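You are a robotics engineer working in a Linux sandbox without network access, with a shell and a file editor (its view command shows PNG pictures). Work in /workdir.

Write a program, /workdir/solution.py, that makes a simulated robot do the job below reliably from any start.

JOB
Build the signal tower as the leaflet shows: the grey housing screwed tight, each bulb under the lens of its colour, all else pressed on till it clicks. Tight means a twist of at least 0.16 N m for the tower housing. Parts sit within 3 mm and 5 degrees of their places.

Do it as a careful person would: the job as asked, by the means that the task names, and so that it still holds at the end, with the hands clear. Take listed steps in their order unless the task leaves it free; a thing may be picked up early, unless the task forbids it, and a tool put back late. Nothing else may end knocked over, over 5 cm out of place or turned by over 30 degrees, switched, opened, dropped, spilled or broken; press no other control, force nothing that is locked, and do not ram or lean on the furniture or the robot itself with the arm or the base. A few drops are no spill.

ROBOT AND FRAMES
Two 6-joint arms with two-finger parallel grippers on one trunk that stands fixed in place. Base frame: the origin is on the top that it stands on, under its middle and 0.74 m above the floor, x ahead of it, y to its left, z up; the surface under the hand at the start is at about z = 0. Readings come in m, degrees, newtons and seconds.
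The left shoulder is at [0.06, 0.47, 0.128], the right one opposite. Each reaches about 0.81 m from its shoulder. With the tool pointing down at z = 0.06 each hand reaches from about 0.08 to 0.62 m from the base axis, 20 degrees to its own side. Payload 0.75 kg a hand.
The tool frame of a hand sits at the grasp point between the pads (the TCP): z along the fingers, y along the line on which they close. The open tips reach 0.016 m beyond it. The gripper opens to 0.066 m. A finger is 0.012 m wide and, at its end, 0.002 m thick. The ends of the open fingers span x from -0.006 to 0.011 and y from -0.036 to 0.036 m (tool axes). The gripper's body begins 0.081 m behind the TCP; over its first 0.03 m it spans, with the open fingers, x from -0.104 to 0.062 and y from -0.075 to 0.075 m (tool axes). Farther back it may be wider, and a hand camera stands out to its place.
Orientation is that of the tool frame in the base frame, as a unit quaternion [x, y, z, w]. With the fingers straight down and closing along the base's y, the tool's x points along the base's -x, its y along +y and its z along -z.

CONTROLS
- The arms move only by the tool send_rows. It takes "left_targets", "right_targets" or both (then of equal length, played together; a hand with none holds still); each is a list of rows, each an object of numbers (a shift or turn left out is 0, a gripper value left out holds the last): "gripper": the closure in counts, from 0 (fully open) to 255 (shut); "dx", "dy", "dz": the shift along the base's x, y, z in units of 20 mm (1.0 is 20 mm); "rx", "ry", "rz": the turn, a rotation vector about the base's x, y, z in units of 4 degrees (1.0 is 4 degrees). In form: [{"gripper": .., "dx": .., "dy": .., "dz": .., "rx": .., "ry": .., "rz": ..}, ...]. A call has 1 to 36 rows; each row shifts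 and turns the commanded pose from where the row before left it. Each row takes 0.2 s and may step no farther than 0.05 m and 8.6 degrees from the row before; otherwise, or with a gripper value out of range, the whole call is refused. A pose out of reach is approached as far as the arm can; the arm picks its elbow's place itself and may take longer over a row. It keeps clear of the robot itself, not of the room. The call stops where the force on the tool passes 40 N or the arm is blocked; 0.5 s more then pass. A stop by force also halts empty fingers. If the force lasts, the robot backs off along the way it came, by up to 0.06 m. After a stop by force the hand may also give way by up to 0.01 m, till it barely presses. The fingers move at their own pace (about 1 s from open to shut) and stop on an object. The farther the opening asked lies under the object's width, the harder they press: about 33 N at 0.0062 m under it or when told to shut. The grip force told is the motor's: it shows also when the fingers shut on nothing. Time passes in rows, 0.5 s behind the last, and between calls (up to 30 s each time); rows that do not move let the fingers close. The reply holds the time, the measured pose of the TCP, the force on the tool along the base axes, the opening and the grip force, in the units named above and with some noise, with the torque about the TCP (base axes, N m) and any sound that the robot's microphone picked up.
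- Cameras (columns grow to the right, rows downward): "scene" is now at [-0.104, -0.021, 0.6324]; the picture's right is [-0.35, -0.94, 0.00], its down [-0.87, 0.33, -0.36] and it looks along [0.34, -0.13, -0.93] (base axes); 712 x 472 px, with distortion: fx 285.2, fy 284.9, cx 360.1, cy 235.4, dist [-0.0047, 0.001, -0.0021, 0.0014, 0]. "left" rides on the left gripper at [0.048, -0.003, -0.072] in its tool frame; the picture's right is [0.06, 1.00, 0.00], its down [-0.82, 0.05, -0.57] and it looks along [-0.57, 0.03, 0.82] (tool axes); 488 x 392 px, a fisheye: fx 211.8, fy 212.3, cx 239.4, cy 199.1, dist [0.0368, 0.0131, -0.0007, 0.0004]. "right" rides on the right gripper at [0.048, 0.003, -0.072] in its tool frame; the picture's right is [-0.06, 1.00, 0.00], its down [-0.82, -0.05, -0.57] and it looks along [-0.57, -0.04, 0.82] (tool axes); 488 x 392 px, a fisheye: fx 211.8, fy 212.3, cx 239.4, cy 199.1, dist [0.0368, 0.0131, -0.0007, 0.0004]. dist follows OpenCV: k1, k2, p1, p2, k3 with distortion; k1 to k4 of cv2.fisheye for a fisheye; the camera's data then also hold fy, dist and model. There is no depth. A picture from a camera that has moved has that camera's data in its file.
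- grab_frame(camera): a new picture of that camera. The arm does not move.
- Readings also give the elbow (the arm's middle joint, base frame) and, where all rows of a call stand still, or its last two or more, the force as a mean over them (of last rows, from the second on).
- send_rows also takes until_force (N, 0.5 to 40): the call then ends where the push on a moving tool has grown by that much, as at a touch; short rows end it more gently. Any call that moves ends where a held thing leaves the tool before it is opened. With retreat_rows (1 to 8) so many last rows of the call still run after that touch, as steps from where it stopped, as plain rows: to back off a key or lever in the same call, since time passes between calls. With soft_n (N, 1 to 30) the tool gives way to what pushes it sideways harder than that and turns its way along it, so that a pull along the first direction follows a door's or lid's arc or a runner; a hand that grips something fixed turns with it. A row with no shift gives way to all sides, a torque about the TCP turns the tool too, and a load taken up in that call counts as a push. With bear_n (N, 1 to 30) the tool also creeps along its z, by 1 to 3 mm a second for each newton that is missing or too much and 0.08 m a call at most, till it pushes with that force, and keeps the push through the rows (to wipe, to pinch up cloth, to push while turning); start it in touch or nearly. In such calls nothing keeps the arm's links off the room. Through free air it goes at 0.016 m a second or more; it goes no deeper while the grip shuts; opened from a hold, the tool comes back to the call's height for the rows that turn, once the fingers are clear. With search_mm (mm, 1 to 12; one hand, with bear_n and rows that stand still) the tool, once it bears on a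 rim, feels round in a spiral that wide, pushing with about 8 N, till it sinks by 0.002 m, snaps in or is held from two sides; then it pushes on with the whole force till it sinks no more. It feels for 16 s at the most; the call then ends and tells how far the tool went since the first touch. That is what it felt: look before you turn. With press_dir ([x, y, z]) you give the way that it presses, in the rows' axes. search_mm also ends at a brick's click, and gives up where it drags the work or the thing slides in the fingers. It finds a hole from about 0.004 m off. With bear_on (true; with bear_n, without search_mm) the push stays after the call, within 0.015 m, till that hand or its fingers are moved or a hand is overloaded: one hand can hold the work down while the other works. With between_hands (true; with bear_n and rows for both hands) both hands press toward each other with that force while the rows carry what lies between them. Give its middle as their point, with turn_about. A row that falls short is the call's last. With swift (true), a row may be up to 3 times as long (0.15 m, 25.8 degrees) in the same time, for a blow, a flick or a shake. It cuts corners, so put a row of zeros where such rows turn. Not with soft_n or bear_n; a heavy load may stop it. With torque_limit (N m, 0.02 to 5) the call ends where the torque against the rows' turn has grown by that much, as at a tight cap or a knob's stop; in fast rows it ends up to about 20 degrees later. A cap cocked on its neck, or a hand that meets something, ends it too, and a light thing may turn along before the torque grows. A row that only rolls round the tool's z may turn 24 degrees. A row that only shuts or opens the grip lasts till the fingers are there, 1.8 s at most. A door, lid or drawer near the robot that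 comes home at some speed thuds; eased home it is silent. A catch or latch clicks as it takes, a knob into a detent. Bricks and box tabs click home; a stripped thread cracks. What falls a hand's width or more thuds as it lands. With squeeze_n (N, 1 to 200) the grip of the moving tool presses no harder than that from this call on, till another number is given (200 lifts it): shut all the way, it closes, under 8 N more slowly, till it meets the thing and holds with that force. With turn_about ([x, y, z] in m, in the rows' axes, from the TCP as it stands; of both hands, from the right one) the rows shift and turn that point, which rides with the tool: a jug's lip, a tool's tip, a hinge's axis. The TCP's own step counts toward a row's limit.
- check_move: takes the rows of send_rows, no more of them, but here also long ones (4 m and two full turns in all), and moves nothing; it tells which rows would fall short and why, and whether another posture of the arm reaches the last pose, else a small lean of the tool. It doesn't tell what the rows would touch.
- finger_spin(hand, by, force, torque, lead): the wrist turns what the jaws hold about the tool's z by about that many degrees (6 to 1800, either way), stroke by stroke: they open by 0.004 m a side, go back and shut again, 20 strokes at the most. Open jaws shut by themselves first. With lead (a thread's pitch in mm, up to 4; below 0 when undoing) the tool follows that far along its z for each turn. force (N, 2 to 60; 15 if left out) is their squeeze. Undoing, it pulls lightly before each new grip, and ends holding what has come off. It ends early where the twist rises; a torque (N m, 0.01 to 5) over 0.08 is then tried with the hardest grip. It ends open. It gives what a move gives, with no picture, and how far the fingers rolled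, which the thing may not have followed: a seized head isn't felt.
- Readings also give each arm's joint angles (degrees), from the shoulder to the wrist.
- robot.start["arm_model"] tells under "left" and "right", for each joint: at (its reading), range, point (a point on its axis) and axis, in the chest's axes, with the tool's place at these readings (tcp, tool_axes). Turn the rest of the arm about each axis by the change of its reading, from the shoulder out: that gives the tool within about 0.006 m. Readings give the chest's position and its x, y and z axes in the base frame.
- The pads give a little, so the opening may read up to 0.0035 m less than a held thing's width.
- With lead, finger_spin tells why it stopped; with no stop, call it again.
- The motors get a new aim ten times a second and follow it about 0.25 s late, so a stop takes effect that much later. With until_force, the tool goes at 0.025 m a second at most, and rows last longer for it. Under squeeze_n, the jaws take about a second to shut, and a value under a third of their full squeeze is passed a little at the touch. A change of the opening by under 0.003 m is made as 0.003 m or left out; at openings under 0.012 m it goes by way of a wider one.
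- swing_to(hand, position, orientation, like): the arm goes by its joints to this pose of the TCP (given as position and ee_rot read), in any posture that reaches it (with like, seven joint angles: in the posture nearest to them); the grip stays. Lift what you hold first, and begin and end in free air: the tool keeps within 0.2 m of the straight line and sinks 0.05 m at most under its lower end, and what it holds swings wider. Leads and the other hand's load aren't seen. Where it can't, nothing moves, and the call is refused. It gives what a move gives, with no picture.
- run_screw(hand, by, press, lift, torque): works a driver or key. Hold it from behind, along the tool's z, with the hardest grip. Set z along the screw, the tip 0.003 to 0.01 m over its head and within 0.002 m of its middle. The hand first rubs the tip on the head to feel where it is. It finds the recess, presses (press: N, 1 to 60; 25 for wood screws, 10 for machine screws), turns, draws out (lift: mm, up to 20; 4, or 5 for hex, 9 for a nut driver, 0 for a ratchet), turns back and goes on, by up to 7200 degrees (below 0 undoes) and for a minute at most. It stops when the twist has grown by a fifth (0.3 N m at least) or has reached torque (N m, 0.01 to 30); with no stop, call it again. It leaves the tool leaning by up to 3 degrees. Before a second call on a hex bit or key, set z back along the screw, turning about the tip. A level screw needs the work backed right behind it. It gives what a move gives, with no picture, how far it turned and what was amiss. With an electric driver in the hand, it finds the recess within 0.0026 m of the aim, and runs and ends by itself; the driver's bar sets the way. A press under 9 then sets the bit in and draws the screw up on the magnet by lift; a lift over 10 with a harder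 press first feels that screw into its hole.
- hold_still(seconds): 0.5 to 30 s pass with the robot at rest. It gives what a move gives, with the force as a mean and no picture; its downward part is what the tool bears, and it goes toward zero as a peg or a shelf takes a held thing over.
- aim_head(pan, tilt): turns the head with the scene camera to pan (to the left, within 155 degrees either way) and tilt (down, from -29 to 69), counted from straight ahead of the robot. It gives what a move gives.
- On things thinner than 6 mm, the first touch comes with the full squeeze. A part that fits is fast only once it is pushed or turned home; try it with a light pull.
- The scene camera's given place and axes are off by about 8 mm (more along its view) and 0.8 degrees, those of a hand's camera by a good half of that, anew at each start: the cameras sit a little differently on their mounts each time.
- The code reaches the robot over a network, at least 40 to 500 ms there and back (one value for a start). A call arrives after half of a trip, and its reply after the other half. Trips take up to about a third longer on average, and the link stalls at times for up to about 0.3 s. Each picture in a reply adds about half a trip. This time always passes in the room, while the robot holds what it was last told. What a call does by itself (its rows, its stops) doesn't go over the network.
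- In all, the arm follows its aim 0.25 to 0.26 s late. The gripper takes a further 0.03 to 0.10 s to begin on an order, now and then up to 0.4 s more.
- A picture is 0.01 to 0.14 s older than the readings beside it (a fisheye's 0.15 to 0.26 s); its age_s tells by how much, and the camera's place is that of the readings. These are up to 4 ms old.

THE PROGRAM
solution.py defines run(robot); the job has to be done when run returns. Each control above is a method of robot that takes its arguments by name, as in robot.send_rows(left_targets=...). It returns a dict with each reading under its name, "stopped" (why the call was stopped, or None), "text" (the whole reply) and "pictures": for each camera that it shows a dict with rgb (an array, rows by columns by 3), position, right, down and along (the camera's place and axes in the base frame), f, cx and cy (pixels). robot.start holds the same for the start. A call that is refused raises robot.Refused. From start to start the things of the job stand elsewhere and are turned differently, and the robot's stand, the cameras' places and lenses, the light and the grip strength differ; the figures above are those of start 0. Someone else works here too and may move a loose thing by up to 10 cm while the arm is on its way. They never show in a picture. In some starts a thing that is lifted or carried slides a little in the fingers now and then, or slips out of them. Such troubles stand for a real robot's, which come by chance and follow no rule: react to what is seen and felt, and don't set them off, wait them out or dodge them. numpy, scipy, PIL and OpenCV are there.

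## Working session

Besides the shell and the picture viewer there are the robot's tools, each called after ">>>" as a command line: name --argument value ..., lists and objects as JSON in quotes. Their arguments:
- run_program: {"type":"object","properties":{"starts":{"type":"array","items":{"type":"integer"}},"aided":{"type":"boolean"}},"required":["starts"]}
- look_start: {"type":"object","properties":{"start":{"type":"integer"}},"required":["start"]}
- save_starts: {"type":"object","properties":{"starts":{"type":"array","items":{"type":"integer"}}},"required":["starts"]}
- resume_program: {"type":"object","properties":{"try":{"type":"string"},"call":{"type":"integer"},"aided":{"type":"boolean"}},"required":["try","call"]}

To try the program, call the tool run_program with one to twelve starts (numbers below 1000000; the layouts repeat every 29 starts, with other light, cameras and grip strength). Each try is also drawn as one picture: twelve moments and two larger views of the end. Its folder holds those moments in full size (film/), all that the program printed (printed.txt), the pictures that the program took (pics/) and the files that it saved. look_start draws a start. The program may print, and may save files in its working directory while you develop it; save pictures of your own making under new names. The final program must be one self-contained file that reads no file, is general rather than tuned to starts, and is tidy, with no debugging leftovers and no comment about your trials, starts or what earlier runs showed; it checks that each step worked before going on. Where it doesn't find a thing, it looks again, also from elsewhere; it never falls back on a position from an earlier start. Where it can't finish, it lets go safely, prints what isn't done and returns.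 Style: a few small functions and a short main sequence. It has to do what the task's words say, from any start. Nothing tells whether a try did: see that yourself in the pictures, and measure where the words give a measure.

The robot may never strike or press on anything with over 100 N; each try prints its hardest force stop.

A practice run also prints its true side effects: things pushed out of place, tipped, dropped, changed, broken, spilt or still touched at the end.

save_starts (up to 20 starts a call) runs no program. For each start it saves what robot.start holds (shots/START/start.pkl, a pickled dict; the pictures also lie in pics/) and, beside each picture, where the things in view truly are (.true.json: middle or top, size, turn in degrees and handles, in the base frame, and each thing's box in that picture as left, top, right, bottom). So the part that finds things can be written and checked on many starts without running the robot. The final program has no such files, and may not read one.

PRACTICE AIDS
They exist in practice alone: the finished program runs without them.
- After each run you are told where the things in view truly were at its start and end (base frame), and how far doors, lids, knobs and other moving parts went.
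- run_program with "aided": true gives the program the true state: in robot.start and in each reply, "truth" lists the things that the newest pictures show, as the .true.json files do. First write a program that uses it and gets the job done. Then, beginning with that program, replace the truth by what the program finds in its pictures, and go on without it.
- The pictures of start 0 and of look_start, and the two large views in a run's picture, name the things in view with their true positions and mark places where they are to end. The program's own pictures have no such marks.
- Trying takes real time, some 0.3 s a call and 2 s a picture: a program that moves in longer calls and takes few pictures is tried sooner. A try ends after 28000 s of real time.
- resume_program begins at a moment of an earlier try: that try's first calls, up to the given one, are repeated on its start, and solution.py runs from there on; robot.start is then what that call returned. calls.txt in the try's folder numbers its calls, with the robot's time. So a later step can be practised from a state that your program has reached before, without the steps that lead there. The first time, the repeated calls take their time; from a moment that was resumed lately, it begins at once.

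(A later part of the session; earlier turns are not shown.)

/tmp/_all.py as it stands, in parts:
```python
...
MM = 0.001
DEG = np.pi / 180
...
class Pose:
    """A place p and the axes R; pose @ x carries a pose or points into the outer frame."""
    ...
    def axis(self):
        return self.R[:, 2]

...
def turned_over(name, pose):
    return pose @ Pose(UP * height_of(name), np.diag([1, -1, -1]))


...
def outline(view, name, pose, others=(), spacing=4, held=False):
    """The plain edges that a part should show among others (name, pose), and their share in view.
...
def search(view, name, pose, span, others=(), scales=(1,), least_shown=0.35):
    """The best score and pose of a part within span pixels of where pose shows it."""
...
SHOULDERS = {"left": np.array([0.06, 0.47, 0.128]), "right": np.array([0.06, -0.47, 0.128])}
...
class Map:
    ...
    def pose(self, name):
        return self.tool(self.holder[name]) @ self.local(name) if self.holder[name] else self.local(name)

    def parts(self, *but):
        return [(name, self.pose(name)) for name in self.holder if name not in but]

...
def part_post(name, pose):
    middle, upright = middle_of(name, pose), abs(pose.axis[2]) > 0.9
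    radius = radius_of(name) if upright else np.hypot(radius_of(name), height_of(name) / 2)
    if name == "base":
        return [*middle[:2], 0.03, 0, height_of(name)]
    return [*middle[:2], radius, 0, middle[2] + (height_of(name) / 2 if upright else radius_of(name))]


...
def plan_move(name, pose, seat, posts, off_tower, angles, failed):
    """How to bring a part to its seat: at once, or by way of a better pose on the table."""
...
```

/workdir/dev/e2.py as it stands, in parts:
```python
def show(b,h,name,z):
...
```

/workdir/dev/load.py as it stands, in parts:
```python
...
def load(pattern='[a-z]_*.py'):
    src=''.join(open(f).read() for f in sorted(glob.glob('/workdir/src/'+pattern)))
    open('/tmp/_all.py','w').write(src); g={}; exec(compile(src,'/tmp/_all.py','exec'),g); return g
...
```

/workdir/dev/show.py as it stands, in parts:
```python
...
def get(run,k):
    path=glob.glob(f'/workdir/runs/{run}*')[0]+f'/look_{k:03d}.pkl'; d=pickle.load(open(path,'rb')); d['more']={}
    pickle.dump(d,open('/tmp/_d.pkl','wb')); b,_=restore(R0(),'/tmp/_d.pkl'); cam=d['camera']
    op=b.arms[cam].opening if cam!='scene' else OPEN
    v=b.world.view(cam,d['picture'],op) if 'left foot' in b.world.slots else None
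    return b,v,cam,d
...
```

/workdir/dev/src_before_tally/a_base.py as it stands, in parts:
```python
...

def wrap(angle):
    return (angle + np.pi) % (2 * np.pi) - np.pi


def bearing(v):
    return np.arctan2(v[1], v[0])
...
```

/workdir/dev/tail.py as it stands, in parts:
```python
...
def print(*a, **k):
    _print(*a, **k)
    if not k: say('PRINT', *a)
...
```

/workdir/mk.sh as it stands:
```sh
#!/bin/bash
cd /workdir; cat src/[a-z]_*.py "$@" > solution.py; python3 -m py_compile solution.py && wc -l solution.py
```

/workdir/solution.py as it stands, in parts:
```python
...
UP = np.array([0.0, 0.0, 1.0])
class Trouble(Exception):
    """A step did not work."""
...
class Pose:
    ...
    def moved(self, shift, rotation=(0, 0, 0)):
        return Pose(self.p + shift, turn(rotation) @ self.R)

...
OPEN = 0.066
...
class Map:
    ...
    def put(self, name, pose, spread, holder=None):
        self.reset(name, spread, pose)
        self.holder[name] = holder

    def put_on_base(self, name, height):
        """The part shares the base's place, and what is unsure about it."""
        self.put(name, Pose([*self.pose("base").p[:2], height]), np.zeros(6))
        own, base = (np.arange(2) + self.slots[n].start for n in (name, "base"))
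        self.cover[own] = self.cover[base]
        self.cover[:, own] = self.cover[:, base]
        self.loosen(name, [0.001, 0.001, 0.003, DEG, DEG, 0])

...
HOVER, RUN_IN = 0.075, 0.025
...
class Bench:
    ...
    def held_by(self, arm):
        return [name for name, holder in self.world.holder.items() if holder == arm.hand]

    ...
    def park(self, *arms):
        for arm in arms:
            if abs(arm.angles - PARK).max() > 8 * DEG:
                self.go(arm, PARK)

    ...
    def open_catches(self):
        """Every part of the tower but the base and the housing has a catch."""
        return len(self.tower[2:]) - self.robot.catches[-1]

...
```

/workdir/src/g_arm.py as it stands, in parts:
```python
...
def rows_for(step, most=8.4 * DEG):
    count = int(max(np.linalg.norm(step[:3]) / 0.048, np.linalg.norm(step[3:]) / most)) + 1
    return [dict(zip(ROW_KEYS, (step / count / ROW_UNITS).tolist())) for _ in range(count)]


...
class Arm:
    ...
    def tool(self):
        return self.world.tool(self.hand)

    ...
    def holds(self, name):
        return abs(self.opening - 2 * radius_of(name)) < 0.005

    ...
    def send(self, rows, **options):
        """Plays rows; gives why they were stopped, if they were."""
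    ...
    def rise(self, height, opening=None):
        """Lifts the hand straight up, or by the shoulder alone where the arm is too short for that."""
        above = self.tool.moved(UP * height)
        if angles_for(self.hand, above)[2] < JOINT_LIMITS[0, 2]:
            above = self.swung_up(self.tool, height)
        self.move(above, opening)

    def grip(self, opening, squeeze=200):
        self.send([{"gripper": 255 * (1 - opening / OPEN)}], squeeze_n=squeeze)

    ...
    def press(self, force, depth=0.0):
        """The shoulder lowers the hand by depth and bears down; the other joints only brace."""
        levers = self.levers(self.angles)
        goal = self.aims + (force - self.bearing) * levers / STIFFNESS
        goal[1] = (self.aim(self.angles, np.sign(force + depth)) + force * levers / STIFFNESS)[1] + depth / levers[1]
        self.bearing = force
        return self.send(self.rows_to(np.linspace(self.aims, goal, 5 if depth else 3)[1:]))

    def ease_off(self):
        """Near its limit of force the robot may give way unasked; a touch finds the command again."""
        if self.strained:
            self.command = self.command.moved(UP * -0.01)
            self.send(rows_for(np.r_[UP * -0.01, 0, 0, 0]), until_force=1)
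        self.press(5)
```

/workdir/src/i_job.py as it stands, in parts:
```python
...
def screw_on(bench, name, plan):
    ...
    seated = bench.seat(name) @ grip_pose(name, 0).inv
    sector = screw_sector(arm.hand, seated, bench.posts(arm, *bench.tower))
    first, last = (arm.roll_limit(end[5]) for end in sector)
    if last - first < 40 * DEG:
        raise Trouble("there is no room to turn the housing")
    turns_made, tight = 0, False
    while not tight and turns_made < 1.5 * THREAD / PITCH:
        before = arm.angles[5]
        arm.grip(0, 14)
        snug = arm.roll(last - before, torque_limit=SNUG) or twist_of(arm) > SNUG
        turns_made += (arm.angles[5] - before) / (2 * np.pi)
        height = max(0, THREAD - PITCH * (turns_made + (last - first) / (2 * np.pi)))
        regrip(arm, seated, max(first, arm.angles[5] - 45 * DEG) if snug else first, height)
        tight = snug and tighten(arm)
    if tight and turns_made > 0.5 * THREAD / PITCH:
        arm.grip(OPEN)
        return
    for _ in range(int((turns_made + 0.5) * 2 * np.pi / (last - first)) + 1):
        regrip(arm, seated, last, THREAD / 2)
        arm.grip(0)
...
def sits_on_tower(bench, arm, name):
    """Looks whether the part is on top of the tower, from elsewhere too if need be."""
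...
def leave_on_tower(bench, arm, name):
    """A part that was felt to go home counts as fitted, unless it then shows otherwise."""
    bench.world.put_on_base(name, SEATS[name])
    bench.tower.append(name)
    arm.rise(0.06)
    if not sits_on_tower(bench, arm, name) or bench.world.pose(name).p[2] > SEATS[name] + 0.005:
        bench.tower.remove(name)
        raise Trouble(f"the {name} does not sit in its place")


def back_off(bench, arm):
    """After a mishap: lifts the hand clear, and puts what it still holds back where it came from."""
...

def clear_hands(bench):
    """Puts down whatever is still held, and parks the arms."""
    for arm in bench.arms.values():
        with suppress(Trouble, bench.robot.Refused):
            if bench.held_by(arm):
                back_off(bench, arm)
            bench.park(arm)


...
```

```bash
cd /workdir; cat src/b_vision.py src/e_survey.py
```

```text
# ---------------------------------------------------------------- pictures

# Outline of one finger as its camera sees it (tool axes, y from the pad): outer edge, tip, inner.
FINGER_EDGE = np.array([[17.2, 21.9, -31], [8, 0.6, 16.2], [-1.5, -0.1, 14.5],
                        [-26.7, 6.9, -54]]) * MM
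FINGER_ROOT = np.array([[-30, 12, -75], [30, 45, -72], [34, 27, -42], [24, 26, -31]]) * MM

Edges = namedtuple("Edges", "points pixels normals contrast colours", defaults=(None, None))


def camera_pose(picture):
    axes = np.array([picture["right"], picture["down"], picture["along"]]).T
    return Pose(picture["position"], Rotation.from_matrix(axes).as_matrix())


def finger_points(points, side, opening):
    return points * [1, side, 1] + [0, side * opening / 2, 0]


def tint(rgb):
    """A colour in terms that count its hue for more than its brightness."""
    grey = np.mean(rgb, axis=-1, keepdims=True)
    return np.concatenate([(rgb - grey) / (grey + 0.3), 0.3 * grey], axis=-1)


class View:
    """A picture, with colours relative to the table top, and the pose of its camera."""

    def __init__(self, camera, picture, pose):
        self.camera, self.pose = camera, pose
        self.focal = np.array([picture["f"], picture["fy"]])
        self.centre = np.array([picture["cx"], picture["cy"]])
        self.dist = np.array(picture["dist"], float)
        self.fisheye = picture["model"] == "fisheye"
        rgb = picture["rgb"].astype(np.float32)
        self.hidden = np.ones(rgb.shape[:2], np.uint8)
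        self.hidden[4:-4, 4:-4] = 0
        if self.fisheye:
            rows, columns = np.indices(self.hidden.shape)
            self.hidden[np.hypot(columns - self.centre[0], rows - self.centre[1]) > 235] = 1
        self.margin = self.hidden.copy()
        image = rgb / self.table_colour(rgb)
        overexposed = np.clip((rgb - 236) / 12, 0, 1)
        image += overexposed * (image.max(-1, keepdims=True) - image)
        self.image = cv2.GaussianBlur(image, (0, 0), 0.6)

    def table_colour(self, rgb):
        pixels = grid(np.arange(8, rgb.shape[1], 8.0), np.arange(8, rgb.shape[0], 8.0))
        spots = self.on_plane(pixels, 0)
        colours = self.sample(pixels[None], rgb)[0]
        good = (spots[:, 0] > -0.05) & (spots[:, 0] < 0.45) & (abs(spots[:, 1]) < 0.55)
        good &= self.shows(pixels) & (colours[:, 1] > 90)
        good &= np.ptp(colours, axis=1) < 0.3 * colours[:, 1]
        return np.median(colours[good] if good.sum() > 20 else colours, axis=0) + 1

    def project(self, points):
        x, y, z = np.moveaxis((points - self.pose.p) @ self.pose.R, -1, 0)
        k = self.dist
        if self.fisheye:
            r = np.hypot(x, y) + 1e-12
            angle = np.arctan2(r, z)
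            gain = angle * np.polyval([k[3], k[2], k[1], k[0], 1], angle ** 2) / r
            return np.stack([x * gain, y * gain], -1) * self.focal + self.centre
        x, y = x / np.maximum(z, 0.01), y / np.maximum(z, 0.01)
        rr = x * x + y * y
        gain = np.polyval([k[4], k[1], k[0], 1], rr)
        u = x * gain + 2 * k[2] * x * y + k[3] * (rr + 2 * x * x)
        v = y * gain + 2 * k[3] * x * y + k[2] * (rr + 2 * y * y)
        return np.stack([u, v], -1) * self.focal + self.centre

    def rays(self, pixels):
        flat = ((np.reshape(pixels, (-1, 1, 2)) - self.centre) / self.focal).astype(float)
        undistort = cv2.fisheye.undistortPoints if self.fisheye else cv2.undistortPoints
        flat = undistort(flat, np.eye(3), self.dist).reshape(-1, 2)
        return unit(np.c_[flat, np.ones(len(flat))]) @ self.pose.R.T

    def on_plane(self, pixels, height):
        rays = self.rays(pixels)
        return self.pose.p + rays * (self.pose.p[2] - height) / np.maximum(-rays[:, 2:], 1e-3)

    def sample(self, pixels, image=None):
        pixels = np.clip(pixels, -1000, 3000).astype(np.float32)
        return cv2.remap(self.image if image is None else image, pixels[..., 0], pixels[..., 1],
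                         cv2.INTER_LINEAR, borderMode=cv2.BORDER_REPLICATE)

    def shows(self, pixels, held=False):
        return self.sample(pixels[None], self.margin if held else self.hidden)[0] == 0

    def hide_fingers(self, tool, opening):
        corners = np.vstack([FINGER_EDGE, FINGER_ROOT, FINGER_EDGE[:1]])
        ring = np.vstack([np.linspace(a, b, 8) for a, b in zip(corners, corners[1:])])
        for side in (-1, 1):
            pixels = self.project(tool @ finger_points(ring, side, opening))
            polygon = [np.round(pixels).astype(np.int32)]
            cv2.fillPoly(self.hidden, polygon, 1)
            cv2.polylines(self.hidden, polygon, True, 1, 7)
        self.hidden[int(self.project(tool @ [-0.03, 0, -0.06])[1]):] = 1

    def hide_balls(self, centres, radii):
        sizes = 1.2 * radii * self.focal[0] / np.linalg.norm(centres - self.pose.p, axis=1)
        for pixel, size in zip(self.project(centres).clip(-9999, 9999), sizes):
            cv2.circle(self.hidden, pixel.astype(int).tolist(), int(size), 1, -1)

    @cached_property
    def nearest_colour(self):
        known = tint(np.float32(list(COLOURS.values())))
        return (tint(self.image) @ known.T - (known ** 2).sum(1) / 2).argmax(-1)

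    def mask_of(self, *colours):
        """The pixels that are nearest to one of these colours."""
        mask = np.isin(self.nearest_colour, [list(COLOURS).index(c) for c in colours])
        return (mask & (self.hidden == 0)).astype(np.uint8)


def contour(solid, eye, spacing):
    """Points and tangents on the lines that may bound a solid as seen from eye."""
    middle = np.array([solid.x, solid.y, solid.low], float)
    angles = np.linspace(0, 2 * np.pi, max(12, int(6.3 * solid.radius / spacing)), endpoint=False)
    sight = eye - middle
    if solid.low == solid.high:
        first = unit(np.cross(sight, [0.3, 0.5, 0.1]))
        out = np.c_[np.cos(angles), np.sin(angles)] @ [first, np.cross(unit(sight), first)]
        slant = solid.radius / np.linalg.norm(sight)
        points = middle + solid.radius * (out * np.sqrt(1 - slant ** 2) + unit(sight) * slant)
        return points, np.cross(unit(sight), out)
    out = np.c_[np.cos(angles), np.sin(angles), 0 * angles]
    length = solid.high - solid.low
    levels = [0, length] if length > 1 else [length]
    points = [middle + solid.radius * out + UP * level for level in levels]
    tangents = [np.cross(UP, out)] * len(levels)
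    if length > 1 and np.hypot(*sight[:2]) > 1.05 * solid.radius:
        levels = np.linspace(0, length, int(length / spacing) + 3)[1:-1, None]
        for side in (-1, 1):
            a = bearing(sight) + side * np.arccos(solid.radius / np.hypot(*sight[:2]))
            points.append(middle + solid.radius * np.array([np.cos(a), np.sin(a), 0]) + UP * levels)
            tangents.append(UP + 0 * levels)
    return np.vstack(points), np.vstack(tangents)


def depth_of_hit(solid, eye, rays):
    """How far each ray goes from eye till it meets the solid."""
    start = eye - [solid.x, solid.y, solid.low]
    ball = solid.low == solid.high
    axes = slice(0, 3 if ball else 2)
    a = (rays[:, axes] ** 2).sum(1) + 1e-12
    b = rays[:, axes] @ start[axes]
    square = b * b - a * (start[axes] @ start[axes] - solid.radius ** 2)
    enter, leave = (-b - np.sqrt(abs(square))) / a, (-b + np.sqrt(abs(square))) / a
    if not ball:
        ends = (np.array([[0], [solid.high - solid.low]]) - start[2]) / (rays[:, 2] + 1e-12)
        enter, leave = np.maximum(enter, ends.min(0)), np.minimum(leave, ends.max(0))
    return np.where((square > 0) & (enter < leave) & (enter > 0), enter, np.inf)


def in_line(eye, name, pose, other, where):
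    """Whether the other part may hide this one, or show behind it."""
    def cone(thing, at):
        sight = middle_of(thing, at) - eye
        size = np.hypot(radius_of(thing), height_of(thing) / 2)
        return unit(sight), np.arcsin(min(1, size / np.linalg.norm(sight)))
    (a, width), (b, other_width) = cone(name, pose), cone(other, where)
    return a @ b > np.cos(width + other_width)


def outline(view, name, pose, others=(), spacing=4, held=False):
    """The plain edges that a part should show among others (name, pose), and their share in view.

    A held part shows before the fingers, in any light: its edges have no expected contrast."""
    eye = view.pose.p
    pixel = np.linalg.norm(middle_of(name, pose) - eye) / view.focal[0]
    pieces = [contour(s, pose.inv @ eye / MM, spacing * pixel / MM) for s in SHAPES[name]]
    owner = np.repeat(np.arange(len(pieces)), [len(p) for p, _ in pieces])
    points = pose @ (np.vstack([p for p, _ in pieces]) * MM)
    across = unit(np.cross(np.vstack([t for _, t in pieces]) @ pose.R.T, points - eye))
    asides = np.array([0.3 * MM, -0.3 * MM, 1.9 * pixel, -1.9 * pixel])
    rays = unit((points + across * asides[:, None, None]).reshape(-1, 3) - eye)
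    depths, colours = [], []
    for thing, where in [(name, pose), *(o for o in others if in_line(eye, name, pose, *o))]:
        for solid in SHAPES[thing]:
            depths.append(depth_of_hit(solid, where.inv @ eye / MM, rays @ where.R) * MM)
            colours.append(np.multiply(COLOURS[solid.colour], solid.light))
    depths = np.array(depths + [np.full(len(rays), 9.0)])
    hit, depth = depths.argmin(0).reshape(4, -1), depths.min(0).reshape(4, -1)
    shades = np.array(colours + [(9, 9, 9) if held else COLOURS["table"]])[hit]
    flip, index = (hit[0] == owner).astype(int), np.arange(len(points))
    contrast = shades[1 - flip, index] - shades[flip, index]
    good = (hit[1 - flip, index] == owner) & (np.linalg.norm(contrast, axis=1) > 0.155)
    good &= depth[flip, index] > np.linalg.norm(points - eye, axis=1) - 4 * MM
    good &= (abs(shades[:2] - shades[2:]) < 0.2).all((0, 2))
    pixels = view.project(points)
    normals = unit(view.project(points + across * (1 - 2 * flip[:, None]) * 1e-4) - pixels)
    shown = good & view.shows(pixels, held)
    edges = Edges(*(a[shown] for a in (points, pixels, normals, contrast, shades[1 - flip, index])))
    return edges._replace(contrast=None) if held else edges, shown.sum() / (good.sum() + 1)


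def finger_outline(view, tool, opening):
    points, outward = [], []
    for side in (-1, 1):
        corners = tool @ finger_points(FINGER_EDGE, side, opening)
        for k, shares in enumerate([np.linspace(0.1, 0.95, 14), [0.3, 0.5, 0.7],
                                    np.linspace(0.04, 0.6, 14)]):
            along = corners[k + 1] - corners[k]
            points.append(corners[k] + np.outer(shares, along))
            outward.append(side * unit(np.cross(points[-1] - view.pose.p, along)))
    points, outward = np.vstack(points), np.vstack(outward)
    pixels = view.project(points)
    normals, black = unit(view.project(points + outward * 1e-4) - pixels), COLOURS["black"] + 0 * points
    return Edges(points, pixels, normals, black - COLOURS["table"], black)


def edge_strength(edges, inner, outer):
    """The change of colour (points by sets by 3) as a share of the expected one; hue counts most.

    A faint edge may show either way round, as the light falls."""
    if edges.contrast is None:
        return np.linalg.norm(inner - outer, axis=-1) / (inner + outer + 0.25).mean(-1) * 2.2
    weights = edges.contrast - 0.75 * edges.contrast.mean(1, keepdims=True)
    weights /= (weights * edges.contrast).sum(1, keepdims=True)
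    strength = np.einsum("psc,pc->ps", inner - outer, weights)
    return np.where(np.linalg.norm(edges.contrast, axis=1, keepdims=True) < 0.25, abs(strength), strength)


def has_own_hue(edges, inner):
    """Whether a lens or bulb shows its own colour rather than one of the other two, for each set."""
    signals = np.array([COLOURS[colour] for colour in SIGNALS])
    hues = unit(signals - signals.mean(1, keepdims=True))
    for k, signal in enumerate(signals):
        own = (edges.colours == signal).all(1)
        if own.sum() > 3:
            return (inner[own].mean(0) @ hues.T).argmax(1) == k
    return True


def match(view, edges, pixels, reach=1.5):
    """How well the picture shows the edges at each set of pixels (points by sets by 2), up to 1."""
    aside = edges.normals[:, None] * reach
    inner, outer = view.sample(pixels - aside), view.sample(pixels + aside)
    return np.clip(edge_strength(edges, inner, outer) / 0.5, -0.3, 1).mean(0) * has_own_hue(edges, inner)


def colour_match(view, edges):
    """The share of the edges that have about the right colour on their inner side."""
    seen = view.sample((edges.pixels - 2 * edges.normals)[None])[0]
    return np.mean(np.linalg.norm(tint(seen) - tint(edges.colours), axis=1) < 0.3)


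def search(view, name, pose, span, others=(), scales=(1,), least_shown=0.35):
    """The best score and pose of a part within span pixels of where pose shows it."""
    steps = np.arange(-span, span + 0.1, 1.5 if view.fisheye else 1.0)
    shifts = grid(steps, steps)
    best = (0.0, pose)
    sight = middle_of(name, pose) - view.pose.p
    for scale in scales:
        trial = pose.moved(sight * (scale - 1))
        edges, shown = outline(view, name, trial, others, 5 if view.fisheye else 2.5)
        if shown < least_shown or len(edges.points) < 10:
            continue
        scores = match(view, edges, edges.pixels[:, None] + shifts)
        if scores.max() > best[0]:
            ray = view.rays(view.project(view.pose.p + sight) + shifts[scores.argmax()])[0]
            best = (scores.max(), pose.moved(ray * np.linalg.norm(sight) * scale - sight))
    return best


def measure(view, edges, reach):
    """How far along its normal each edge really lies, in pixels, and how clear it is."""
    def peak(values, index):
        before, at, after = (values[np.arange(len(index)), index + k] for k in (-1, 0, 1))
        bend = np.minimum(before - 2 * at + after, -1e-9)
        return np.clip(0.25 * (before - after) / bend, -0.3, 0.3), at

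    def profile(steps):
        return view.sample(edges.pixels[:, None] + edges.normals[:, None] * steps[..., None])

    steps = np.arange(-reach - 1.5, reach + 1.6, 0.5)
    colours = profile(steps[None])
    drop, steps = edge_strength(edges, colours[:, :-4], colours[:, 4:]), steps[2:-2]
    inner = drop[:, 1:-1]
    merit = np.sqrt(np.clip(inner, 0, 1)) * np.exp(-0.5 * (steps[1:-1] / reach) ** 2)
    merit *= (inner >= drop[:, 2:]) & (inner > drop[:, :-2])
    index = merit.argmax(1) + 1
    rest, strength = peak(drop, index)
    offsets = steps[index] + rest
    clear = np.clip((strength - 0.08) / 0.2, 0, 1) * (merit.max(1) > 0)
    if reach <= 2:
        steps = np.arange(-2, 2.1, 0.5)
        colours = profile(offsets[:, None] + steps)
        change = np.linalg.norm(colours[:, 2:] - colours[:, :-2], axis=2)
        index = change[:, 1:-1].argmax(1) + 1
        offsets = offsets + steps[index + 1] + peak(change, index)[0]
    return offsets, clear


def sensitivity(view, edges):
    """Pixels that each edge moves along its normal for a shift and a turn about the origin."""
    slope = np.stack([((view.project(edges.points + e * 1e-5) - edges.pixels) * edges.normals).sum(1)
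                      for e in np.eye(3)], 1) / 1e-5
    return np.c_[slope, np.cross(edges.points, slope)]




# ---------------------------------------------------------------- finding things

Leaflet = namedtuple("Leaflet", "middle along back half_width")
KEY_COLOURS = {"base": ("black", "grey"), "housing": ("black", "grey"), "buzzer": ("black", "grey"),
               "cover": ("white", "ivory"), "yellow bulb": ("yellow", "brass", "wood")}
# The least and the greatest width of such a patch, and twice its distance from the part's middle.
PATCH_SIZES = {"base": (0.004, 0.016, 0.05), "bulb": (0.004, 0.026, 0.008), "lens": (0.005, 0.075, 0.04)}


def largest_patch(mask, closing):
    mask = cv2.morphologyEx(mask, cv2.MORPH_CLOSE, np.ones((closing, closing), np.uint8))
    count, labels, stats, _ = cv2.connectedComponentsWithStats(mask)
    return labels == 1 + stats[1:, cv2.CC_STAT_AREA].argmax() if count > 1 else mask > 0


def find_leaflet(view):
    """The line on which the leaflet's lower edge stands, or None."""
    rows, columns = np.indices(view.hidden.shape)
    coarse = view.on_plane(np.c_[columns[::4, ::4].ravel(), rows[::4, ::4].ravel()], 0)
    ahead = ((coarse[:, 0] > 0.25) & (abs(coarse[:, 1]) < 0.8)).reshape(rows[::4, ::4].shape)
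    patch = largest_patch(view.mask_of("white", "ivory") * ahead[rows // 4, columns // 4], 3)
    if patch.sum() < 1500:
        return None
    used = np.flatnonzero(patch.any(0))
    foot = view.on_plane(np.c_[used, (rows * patch).max(0)[used]], 0)[:, :2]
    best = np.zeros(1, bool), None
    for angle in np.arange(-40, 40.1) * DEG:
        back = np.array([np.cos(angle), np.sin(angle)])
        near = abs((foot @ back)[:, None] - foot @ back) < 0.005
        best = max(best, (near[near.sum(1).argmax()], back), key=lambda b: b[0].sum())
    foot, back = foot[best[0]], best[1]
    along = np.array([-back[1], back[0]])
    ends = (foot @ along).min(), (foot @ along).max()
    middle = back * np.median(foot @ back) + along * np.mean(ends)
    return Leaflet(middle, along, back, 0.21 + max(0, 0.42 - np.ptp(ends)) / 2)


def leaflet_posts(leaflet):
    sideways = np.linspace(-1, 1, 13) * (leaflet.half_width - 0.02)
    return [[*(leaflet.middle + leaflet.along * s + leaflet.back * (0.035 + 0.5 * z)), 0.04, 0, z + 0.055]
            for s in sideways for z in np.arange(5) * 0.055]


def find_block(view):
    """Posts that fill the wooden block, and whether it shows in full."""
    mask = cv2.morphologyEx(view.mask_of("wood"), cv2.MORPH_OPEN, np.ones((3, 3), np.uint8))
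    if len(rows):
        spots = view.on_plane(np.c_[columns, rows], 0.016)
        mask[rows, columns] = (spots[:, 0] < 0.6) & (abs(spots[:, 1]) < 0.6)
    rows, columns = np.nonzero(largest_patch(mask, 5))
    if len(rows) < 150:
        return [], False
    spots = view.on_plane(np.c_[columns, rows], 0.016)[:, :2]
    spreads, axes = np.linalg.eigh(np.cov(spots.T))
    places = spots.mean(0) + grid([-0.01, 0.01], np.linspace(-0.06, 0.06, 11)) @ axes.T
    return [[*place, 0.0115, 0, 0.017] for place in places], spreads[1] > 0.039 ** 2


def robot_posts():
    """The mast, which leans back, and the arms' feet."""
    posts = [[0, 0, 0.048, 0, 0.06], [0, 0, 0.032, 0, 0.104]]
    posts += [[-0.3 * (z - 0.07), 0, 0.012 + 0.05 * z, z, z + 0.03] for z in np.arange(0.1, 0.65, 0.03)]
    for x, y, _ in SHOULDERS.values():
        posts += [[x, y, 0.108, 0, 0.02], [x, y, 0.085, 0, 0.17], [x - 0.13, y, 0.07, 0, 0.08]]
    return posts


def rest_poses(name, spot, fallen):
    """How a part may rest over a spot on the table."""
    if name == "base":
        return [standing(spot).moved(0, UP * a) for a in np.arange(0, 120, 20) * DEG]
    sides = [lying(name, spot, a) for a in np.arange(0, 360, 24) * DEG]
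    if is_bulb(name):
        return sides
    return [standing(spot)] + ([turned_over(name, standing(spot))] + sides) * bool(fallen)


def likely_pixels(view, name, tile):
    """A grid over and around the patches that have the part's colour and about its size."""
    def square(width, more=0):
        return np.ones((max(1, int(width * view.focal[0] / view.pose.p[2])) + more,) * 2, np.uint8)

    least, most, around = PATCH_SIZES.get(kind_of(name), (0.008, 0.075, 0.02))
    mask = view.mask_of(*KEY_COLOURS.get(name, name.split()[:1]))
    mask = mask - cv2.morphologyEx(mask, cv2.MORPH_OPEN, square(most))
    mask = cv2.dilate(cv2.morphologyEx(mask, cv2.MORPH_OPEN, square(least)), square(around, tile))
    pixels = grid(np.arange(0, mask.shape[1], tile), np.arange(0, mask.shape[0], tile))
    return pixels[mask[pixels[:, 1], pixels[:, 0]] > 0]


def oddness(name, pose, lost_at):
    """What speaks against a find: fallen over, far from where it was lost, or sought there in vain."""
    gaps = [middle_of(name, pose) - middle_of(name, lost) for lost in lost_at]
    in_vain = sum(np.linalg.norm(gap) < 0.012 and pose.axis @ lost.axis > 0.7 for gap, lost in zip(gaps, lost_at))
    far = min((np.hypot(*gap[:2]) for gap in gaps), default=0) > 0.13
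    return 0.08 * (pose.axis[2] < 0.7 and not is_bulb(name)) + 0.05 * far + 0.08 * min(in_vain, 3)


def hunt(view, name, others, leaflet, lost_at=(), around=None):
    """The best score and pose of a part on the table, anywhere in the view or around a place."""
    def is_free(places, margin):
        free = (places[:, 0] > -0.2) & (places[:, 0] < 0.68) & (abs(places[:, 1]) < 0.7)
        free &= apart(places.T, view.pose.p) < (0.3 if view.fisheye else 1)
        if around is not None:
            free &= apart(places.T, around) < 0.14
        if leaflet:
            offset = places[:, :2] - leaflet.middle
            free &= (offset @ leaflet.back < 0) | (abs(offset @ leaflet.along) > leaflet.half_width + 0.15)
        for other, where in others:
            free &= apart(places.T, middle_of(other, where)) > radius_of(other) + margin
        for x, y, radius, low, _ in robot_posts():
            free &= (apart(places.T, (x, y)) > radius) | (low > 0)
        return free

    tile = 10 if is_bulb(name) else 20
    pixels = likely_pixels(view, name, tile)
    if not len(pixels):
        return 0, None
    spots = view.on_plane(pixels, 0.008 if name == "base" else min(height_of(name) / 2, radius_of(name)))
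    trials = [search(view, name, pose, tile / 2 + 1, least_shown=0.5)
              for spot in spots[is_free(spots, 0)] for pose in rest_poses(name, spot, len(lost_at))]
    best = 0, None
    for _, pose in sorted(trials, key=lambda trial: oddness(name, trial[1], lost_at) - trial[0])[:12]:
        score, pose = search(view, name, on_table(view, name, pose), 2, others, least_shown=0.7)
        pose = on_table(view, name, pose)
        if score > best[0] and is_free(middle_of(name, pose)[None], radius_of(name) / 2)[0]:
            score *= min(1, colour_match(view, outline(view, name, pose, others)[0]) / 0.7)
            best = max(best, (score - oddness(name, pose, lost_at), pose), key=lambda trial: trial[0])
    return best


def on_table(view, name, pose):
    """Slides a part along the line of sight till it rests on the table."""
    middle = middle_of(name, pose)
    height = height_of(name) / 2 if abs(pose.axis[2]) > 0.7 else radius_of(name)
    return pose.moved(view.on_plane(view.project(middle), height)[0] - middle)
```

```bash
cd /workdir; for d in runs/039* runs/040* runs/058*; do awk -v r=${d#*start} '/^PLAN/{p=$2" "$3} /^PRINT Mishap/{ if($0!~/green bulb is not where/){sub(/PRINT Mishap: /,"");sub(/stopped in row [0-9]+ /,"");print r, p": "substr($0,1,60)}}' $d/out.txt | uniq -c | head -6; done; cat dev/t_flip.py
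```

```text
      2 2030 cover at: the cover is not in the fingers as it should be.
      1 2035 housing at: the right arm fell short.
      5 2035 housing at: the housing is nowhere to be seen.
      1 2035 housing at: the housing is not where it was.
      5 2035 housing at: the housing is nowhere to be seen.
      1 2041 housing at: (left hand): the held thing left the tool; the commanded pos
      1 2041 yellow bulb: the yellow bulb is not where it was.
      1 2042 yellow bulb: the yellow bulb is not where it was.
      1 2049 housing at: (left hand): the held thing left the tool; the commanded pos
      1 2049 housing at: the housing is not where it was.
      1 2056 housing at: the right arm fell short.
     11 2056 housing at: the housing is nowhere to be seen.
      1 2067 buzzer at: the left arm fell short.
     12 2067 cover at: the left arm fell short.
      1 2077 red bulb: the red bulb is not where it was.
      1 2079 housing at: the housing is not where it was.
      1 2087 yellow bulb: the yellow bulb is not where it was.
      1 2087 red bulb: the red bulb is not where it was.
      1 2091 housing at: (left hand): the held thing left the tool; the commanded pos
      1 2094 green lens: the green lens is not where it was.
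      1 2094 green lens: the green lens is the other way round.
      1 2098 red bulb: (left hand): the held thing left the tool; the commanded pos
import sys,re
exec(open('dev/show.py').read().split("if __name__")[0])
def sc(v,n,p,o):
    s,p=search(v,n,p,12,o); s,p=search(v,n,on_table(v,n,p),3,o); return s*min(1,colour_match(v,outline(v,n,p,o)[0])/0.7),s
R={}
for run in sys.argv[1:]:
    for l in open(f'runs/{run}/out.txt'):
        if m:=re.match(r'PLAN (.*) at',l): n=m[1]; want=2
        if (m:=re.match(r' *#(\d+) LOOK (left|right|scene)',l)) and 'n' in dir() and not is_bulb(n) and want:
            b,v,cam,d=get(run,int(m[1])); w=b.world; want-=1
            if n not in w.holder or w.holder[n]: continue
            w.observe(cam,v); p=w.pose(n); c=middle_of(n,p); o=w.parts(n)
            R.setdefault((kind_of(n),want),[]).append('%.2f/%.2f'%(sc(v,n,standing(c),o)[1],sc(v,n,turned_over(n,standing(c)),o)[1]))
for k in sorted(R): print(k,*R[k])
```

```bash
cd /workdir; awk '/checkpoint green lens call/{p=1} p{print} /checkpoint green lens over/{exit}' runs/058_start2094/out.txt | grep -v "miss \[\|nudge" | cut -c1-170 | head -30; cat dev/show.py | head -30
```

```text
== checkpoint green lens call 118 t 231 real 1047
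  #119 LOOK scene 0.1s yl:0.98 gl:0.95 rl:0.96 gb:0.99[ 5.4 -1.9  0.4]tilt 0.1/0.0 cov:1.00 hou:0.86 bas:0.96 yb:0.98 buz:0.97
PLAN green lens at [ 306.3 -204.9   -0. ] right 45 cost 1.1 None 0.0s
  #120 t236 l 15r follow<go  F [-0.4  0.4 -1.1] Tz 0.02 w 29.9 
  #121 t239 r 14r follow<go  F [-2.7 -1.4 -1.6] Tz -0.06 w 66.1 
  #122 LOOK right 0.2s yb:0.99 cov:0.87 bas:0.99 fin:1.00
PRINT Mishap: the green lens is not where it was.
  #123 t242 r 7r follow<move  F [-1.5 -1.7 -1.3] Tz 0.05 w 66.1 
  #124 t245 r 13r follow<go  F [ 2.  -0.7  1. ] Tz 0.02 w 66.1 
  #125 LOOK scene 0.1s yl:0.97 rl:0.97 gb:1.00[ 5.5 -2.   0.6]tilt 0.1/0.0 cov:1.00 hou:0.93 bas:0.96 yb:0.98 buz:1.00 rb:0.98
  #126 LOOK scene 0.1s yl:0.97 gl:0.95[-0.8 -1.3 -0.5]tilt 180.0/0.0 rl:0.97 gb:1.00[ 5.5 -2.   0.7]tilt 0.1/0.0 cov:1.00 hou:0.93 bas:0.96 yb:0.98 buz:1.00 rb:0.98
PLAN green lens at [ 303.2 -203.3   45.1] right 128 cost 3.6 [ 431.3 -139.5   25. ] 0.3s
  #127 t251 r 17r follow<go  F [ 1.4  3.7 -0.3] Tz -0.17 w 66.1 
  #128 LOOK right 0.1s gl:0.60[ 2.5  1.  -0.5]tilt 180.0/0.0 fin:0.83
PRINT Mishap: the green lens is the other way round.
  #129 t254 r 7r follow<move  F [1.4 7.  1. ] Tz -0.12 w 66.1 
  #130 LOOK scene 0.1s yl:0.98 gl:0.94[ 2.9 -2.8 -0.4]tilt 0.0/0.0 rl:0.97 gb:1.00[ 5.7 -1.8  0.7]tilt 0.1/0.0 cov:1.00 hou:0.94 bas:0.95 yb:0.98 buz:1.00 rb:0.98
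PLAN green lens at [ 306.9 -204.8    0. ] right -45 cost 1.1 None 0.1s
  #131 t257 r 7r follow<go  F [-0.4  0.  -2. ] Tz 0.14 w 66.1 
  #132 LOOK right 0.1s gl:0.86[ 3.8 -2.6 -0.4]tilt 0.0/0.0 fin:0.77
  #133 t259 r 7r follow<move  F [ 0.5  1.5 -1.5] Tz 0.04 w 66.1 
  #134 LOOK right 0.1s gl:0.89[ 3.9 -2.4 -0.5]tilt 0.0/0.0 fin:0.85
  #135 t262 r 6r follow<move  F [-0.8 -1.9 -1.2] Tz 0.15 w 66.1 
  #136 t264 r 3r follow<move  F [ 0.4  1.2 -1.1] Tz 0.11 w 66.1 
  #137 LOOK right 0.1s gl:0.88[ 3.9 -1.7 -0.5]tilt 0.0/0.0 fin:0.94
  #138 t266 r 1r grip<carry_out  F [0.4 1.  0. ] Tz 0.04 w 48.7 
  #139 t268 r 8r follow<move  F [-0.7 -2.3 -0.7] Tz -0.02 w 48.7 
  #140 LOOK right 0.6s gl:0.98[ 4.7 -1.8  0.5]tilt 0.4/0.0 | held gl [ 2.9 -0.  10.4] sl -44.9 y 0.1 slip 0.3
  #141 t276 r 33r follow<go  F [ 0.7  1.  -1.1] Tz -0.02 w 48.7 
  #142 t278 r 4r follow<move  F [ -5.2 -11.5  -3.8] Tz -0.07 w 48.7 
import sys; sys.path.insert(0,'/workdir/dev'); from load import *; from mont import mont
import numpy as np,cv2
src=''.join(open(f).read() for f in sorted(glob.glob('/workdir/src/[a-z]_*.py')))+open('/workdir/dev/tail.py').read()
open('/tmp/_all.py','w').write(src); exec(compile(src,'/tmp/_all.py','exec'))
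np.set_printoptions(precision=2)
class R0: n=0
def get(run,k):
    path=glob.glob(f'/workdir/runs/{run}*')[0]+f'/look_{k:03d}.pkl'; d=pickle.load(open(path,'rb')); d['more']={}
    pickle.dump(d,open('/tmp/_d.pkl','wb')); b,_=restore(R0(),'/tmp/_d.pkl'); cam=d['camera']
    op=b.arms[cam].opening if cam!='scene' else OPEN
    v=b.world.view(cam,d['picture'],op) if 'left foot' in b.world.slots else None
    return b,v,cam,d
def pic(run,k,focus=None,size=420,redo=True):
    b,v,cam,d=get(run,k); w=b.world
    if redo: print(k,{n:round(float(s),2) for n,s in w.observe(cam,v).items()})
    E=[w.edges_of(cam,v,n) for n in (focus or w.holder) if n in w.holder]; E=[e for e in E if len(e.points)]
    im=draw(v,E,size=size) if focus and E else draw(v,E,sc=size/392)
    cv2.putText(im,str(k),(3,14),0,0.5,(0,255,255),1); return im
if __name__=='__main__':
    a=sys.argv; focus=a[3].split(',') if len(a)>3 and a[3] else None
    mont([pic(a[1],k,focus,int(a[5]) if len(a)>5 else 420) for k in eval(a[2])],int(a[4]) if len(a)>4 else 3)
```

```bash
cd /workdir; python3 dev/show.py 058_start2094 "[122,126,128]" "" 3 400; python3 - <<'E'
import sys; sys.argv=['x']
exec(open('dev/show.py').read().split("if __name__")[0])
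b,v,cam,d=get('058_start2094',122); w=b.world; n='green lens'; p=w.pose(n)
print('shown',outline(v,n,p,w.parts(n))[1], search(v,n,p,20,w.parts(n),(0.93,1,1.07))[0], search(v,n,p,20,w.parts(n),(0.93,1,1.07),0.1)[0])
E
```

```text
Traceback (most recent call last):
  File "/workdir/dev/show.py", line 21, in <module>
    mont([pic(a[1],k,focus,int(a[5]) if len(a)>5 else 420) for k in eval(a[2])],int(a[4]) if len(a)>4 else 3)
          ~~~^^^^^^^^^^^^^^^^^^^^^^^^^^^^^^^^^^^^^^^^^^^^^
  File "/workdir/dev/show.py", line 14, in pic
    b,v,cam,d=get(run,k); w=b.world
              ~~~^^^^^^^
  File "/workdir/dev/show.py", line 9, in get
    pickle.dump(d,open('/tmp/_d.pkl','wb')); b,_=restore(R0(),'/tmp/_d.pkl'); cam=d['camera']
                                                 ~~~~~~~^^^^^^^^^^^^^^^^^^^^
  File "/tmp/_all.py", line 1975, in restore
    b = Bench.__new__(Bench); vars(b).update(d['bench']); robot.n = d['n']; b.robot = robot = Listener(robot); robot.catches = d.get('catches', [0])
                                                                                              ~~~~~~~~^^^^^^^
  File "/tmp/_all.py", line 1223, in __init__
    self.robot, self.start, self.Refused = robot, robot.start, robot.Refused
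                                                  ^^^^^^^^^^^
AttributeError: 'R0' object has no attribute 'start'
Traceback (most recent call last):
  File "<stdin>", line 3, in <module>
  File "<string>", line 9, in get
  File "/tmp/_all.py", line 1975, in restore
    b = Bench.__new__(Bench); vars(b).update(d['bench']); robot.n = d['n']; b.robot = robot = Listener(robot); robot.catches = d.get('catches', [0])
                                                                                              ~~~~~~~~^^^^^^^
  File "/tmp/_all.py", line 1223, in __init__
    self.robot, self.start, self.Refused = robot, robot.start, robot.Refused
                                                  ^^^^^^^^^^^
AttributeError: 'R0' object has no attribute 'start'
```

View /workdir/v/a.png

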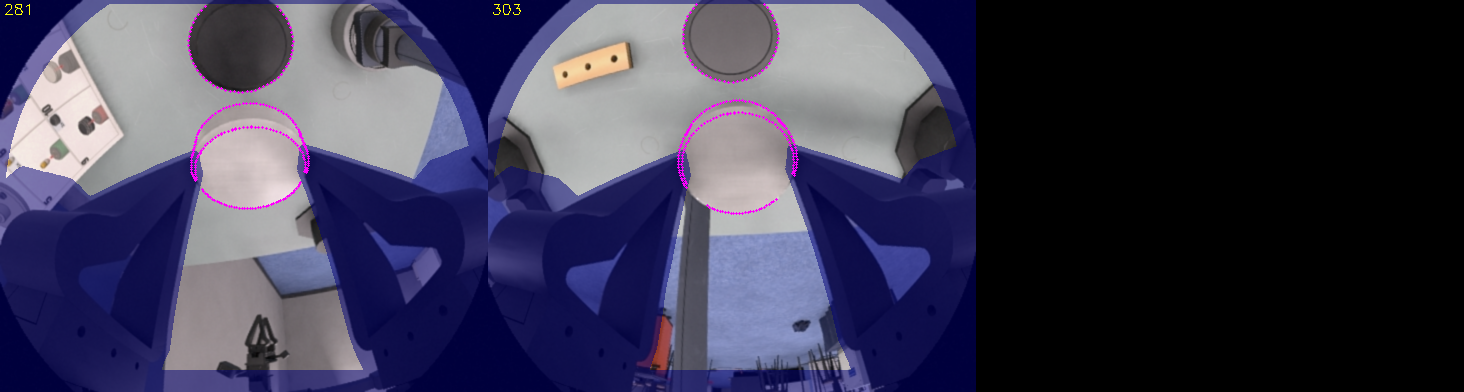

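```bash
cd /workdir; sed -i 's/^class R0: n=0/class R0: n=0; start=None; Refused=None/' dev/show.py; python3 dev/show.py 058_start2094 "[122,128]" "" 2 400; python3 - <<'E'
import sys; sys.argv=['x']
exec(open('dev/show.py').read().split("if __name__")[0])
b,v,cam,d=get('058_start2094',122); w=b.world; n='green lens'; p=w.pose(n)
print('shown',outline(v,n,p,w.parts(n))[1], search(v,n,p,20,w.parts(n),(0.93,1,1.07))[0], search(v,n,p,20,w.parts(n),(0.93,1,1.07),0.1)[0])
E
```

```text
122 {'yellow bulb': 0.99, 'cover': 0.87, 'base': 0.99}
128 {'green lens': 0.6}
shown 0.9939759036144579 0.6103630987694825 0.6103630987694825
```

View /workdir/v/a.png

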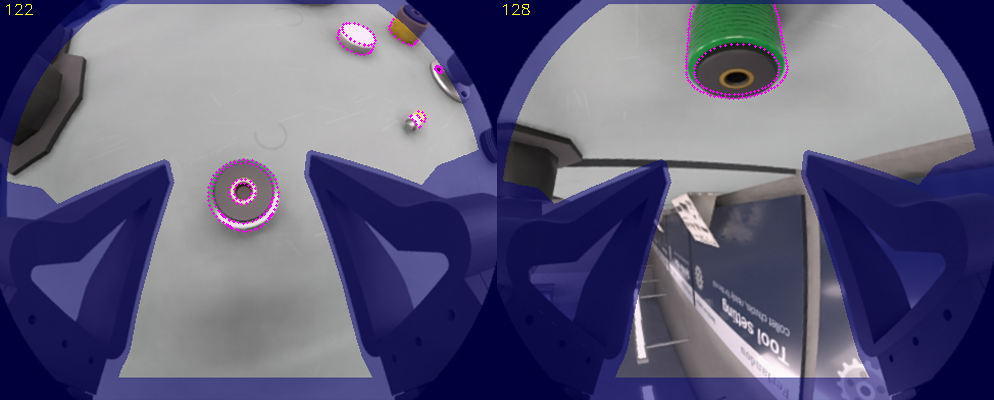

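```bash
cd /workdir; cat > dev/t_over.py <<'E'
import sys; sys.path.insert(0,'dev'); from load import *
import numpy as np,time,os
g=load('[a-f]_*.py'); globals().update(g)
LAY=pickle.load(open('dev/layouts.pkl','rb'))
SEATS={"housing":22,"green bulb":60.3,"green lens":62,"yellow bulb":100.3,"yellow lens":102,"red bulb":140.3,"red lens":142,"buzzer":182,"cover":208}
PARK=np.array([0,-25,110,0,95,0])*DEG
for s in eval(sys.argv[1]):
  res=[]
  for target in sys.argv[2].split(','):
    P,fixed=LAY[s]; P={n:Pose(*v) for n,v in P.items()}; tower=['base']; out=[]
    for n,z in SEATS.items():
        seat=Pose([*P['base'].p[:2],z*MM])
        if n==target and n in P:
            P[n]=turned_over(n,P[n])
            for k in range(5):
                posts=np.array(fixed+[part_post(a,p) for a,p in P.items() if a!=n]); off=np.array(fixed+[part_post(a,p) for a,p in P.items() if a!=n and a not in tower])
                pl=plan_move(n,P[n],seat,{h:posts for h in SHOULDERS},{h:off for h in SHOULDERS},{h:PARK for h in SHOULDERS},{})
                if not np.isfinite(pl.cost): out.append('**FAIL**'); break
                out.append('%s%d(%.0f)%s'%(pl.hand[0],pl.slant,pl.cost,('>' if pl.stage.axis[2]>0.7 else '_') if pl.stage else ''))
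                if not pl.stage: break
                P[n]=pl.stage
        P[n]=seat; tower.append(n)
    res.append(target[:3]+' '+''.join(out))
  print(s,' | '.join(res))
E
python3 dev/t_over.py "range(0,29,4)" "buzzer,cover,red lens"
```

```text
0 buz l128(4)_l-45(1) | cov l128(4)_l-45(1) | red r128(4)_r-45(1)
4 buz l128(4)_r-45(1) | cov l128(4)_r-45(1) | red l128(4)_r58(1)
8 buz l128(4)_l-45(1) | cov r128(4)_r-45(1) | red r128(4)_r-45(1)
12 buz l-128(5)_r-45(1) | cov r128(4)_r-45(1) | red r128(4)_l58(1)
16 buz l128(4)_r-45(1) | cov r128(4)_r-45(1) | red r128(4)_r-45(1)
20 buz l128(4)_l-45(1) | cov l128(4)_l-45(1) | red r128(4)_r-45(1)
24 buz l128(4)_r-45(1) | cov r128(4)_l-45(1) | red l128(4)_r-45(1)
28 buz l128(4)_r-45(1) | cov r128(4)_l-45(1) | red r128(4)_r-45(1)
```

```bash
cd /workdir; python3 - <<'E'
def sub(path, old, new):
    s = open(path).read(); assert s.count(old) == 1, (path, old, s.count(old))
    open(path, 'w').write(s.replace(old, new))
j = 'src/i_job.py'
sub(j, '''    """A part that was felt to go home counts as fitted, unless it then shows otherwise."""
    bench.world.put_on_base(name, SEATS[name])
    bench.tower.append(name)
    arm.rise(0.06)
    if not sits_on_tower(bench, arm, name) or bench.world.pose(name).p[2] > SEATS[name] + 0.005:
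        bench.tower.remove(name)
        raise Trouble(f"the {name} does not sit in its place")
''', '''    """A part counts as fitted if it shows in its place, or if every catch was heard to shut."""
    bench.world.put_on_base(name, SEATS[name])
    bench.tower.append(name)
    arm.rise(0.06)
    if sits_on_tower(bench, arm, name) and bench.world.pose(name).p[2] < SEATS[name] + 0.005:
        return
    if name == "housing" or bench.open_catches() > 0:
        bench.tower.remove(name)
        raise Trouble(f"the {name} does not sit in its place")
    bench.world.put_on_base(name, SEATS[name])
''')
sub(j, '''        arm.grip(0, 14)
''', '''        arm.grip(0, 14)
        if not arm.holds(name):
            raise Trouble("the housing has come off the base")
''')
sub(j, '''def clear_hands(bench):
    """Puts down whatever is still held, and parks the arms."""
    for arm in bench.arms.values():
        with suppress(Trouble, bench.robot.Refused):
            if bench.held_by(arm):
                back_off(bench, arm)
            bench.park(arm)
''', '''def let_go(bench, arm):
    """Puts a part that is still held back where it came from, or else down right under the hand."""
    with suppress(Trouble):
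        if bench.held_by(arm):
            back_off(bench, arm)
    for name in bench.held_by(arm):
        arm.feel_down(arm.tool.p[2], 20)
        arm.grip(OPEN)
        bench.world.put(name, bench.world.pose(name), np.zeros(6))
        arm.rise(HOVER)


def clear_hands(bench):
    for arm in bench.arms.values():
        with suppress(Trouble, bench.robot.Refused):
            let_go(bench, arm)
            bench.park(arm)
''')
g = 'src/g_arm.py'
sub(g, '''    def ease_off(self):
        """Near its limit of force the robot may give way unasked; a touch finds the command again."""
        if self.strained:
            self.command = self.command.moved(UP * -0.01)
            self.send(rows_for(np.r_[UP * -0.01, 0, 0, 0]), until_force=1)
        self.press(5)
''', '''    def feel_down(self, depth, force):
        self.command = self.command.moved(UP * -depth)
        self.send(rows_for(np.r_[UP * -depth, 0, 0, 0]), until_force=force)

    def ease_off(self):
        """Near its limit of force the robot may give way unasked; a touch finds the command again."""
        if self.strained:
            self.feel_down(0.01, 1)
        self.press(5)
''')
E
./mk.sh; python3 -m pyflakes solution.py 2>&1 | head; awk 'length>120' solution.py | wc -l; python3 - <<'E'
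import ast,re,collections
s=open('/workdir/solution.py').read(); t=ast.parse(s)
names=[n.name for n in ast.walk(t) if isinstance(n,(ast.FunctionDef,ast.ClassDef))]+[x.id for n in t.body if isinstance(n,ast.Assign) for tg in n.targets for x in ast.walk(tg) if isinstance(x,ast.Name)]
print([n for n in names if len(re.findall(r'\b'+n+r'\b',s))<2])
print(sorted(((n.end_lineno-n.lineno+1,n.name) for n in ast.walk(t) if isinstance(n,ast.FunctionDef)),reverse=True)[:8])
print(len(re.findall(r'\n\n\n\n',s)))
E
```

```text
1938 solution.py
python3.13: No module named pyflakes
0
['wrap', 'run', '__matmul__', '__getattr__']
[(31, 'screw_on'), (31, 'hunt'), (30, 'outline'), (27, 'measure'), (24, 'press_again'), (24, 'follow_slip'), (24, 'fit'), (23, 'contour')]
1
```

```bash
cd /workdir; python3 - <<'E'
s=open('src/a_base.py').read()
s=s.replace('''def wrap(angle):
    return (angle + np.pi) % (2 * np.pi) - np.pi


''','')
open('src/a_base.py','w').write(s)
import glob,re
for k,f in enumerate(sorted(glob.glob('src/[a-z]_*.py'))):
    s=open(f).read().strip('\n')+'\n'
    open(f,'w').write(('\n\n' if k else '')+s)
E
grep -ln "wrap(" dev/tail.py dev/show.py src/*.py; ./mk.sh
```

```text
1932 solution.py
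```

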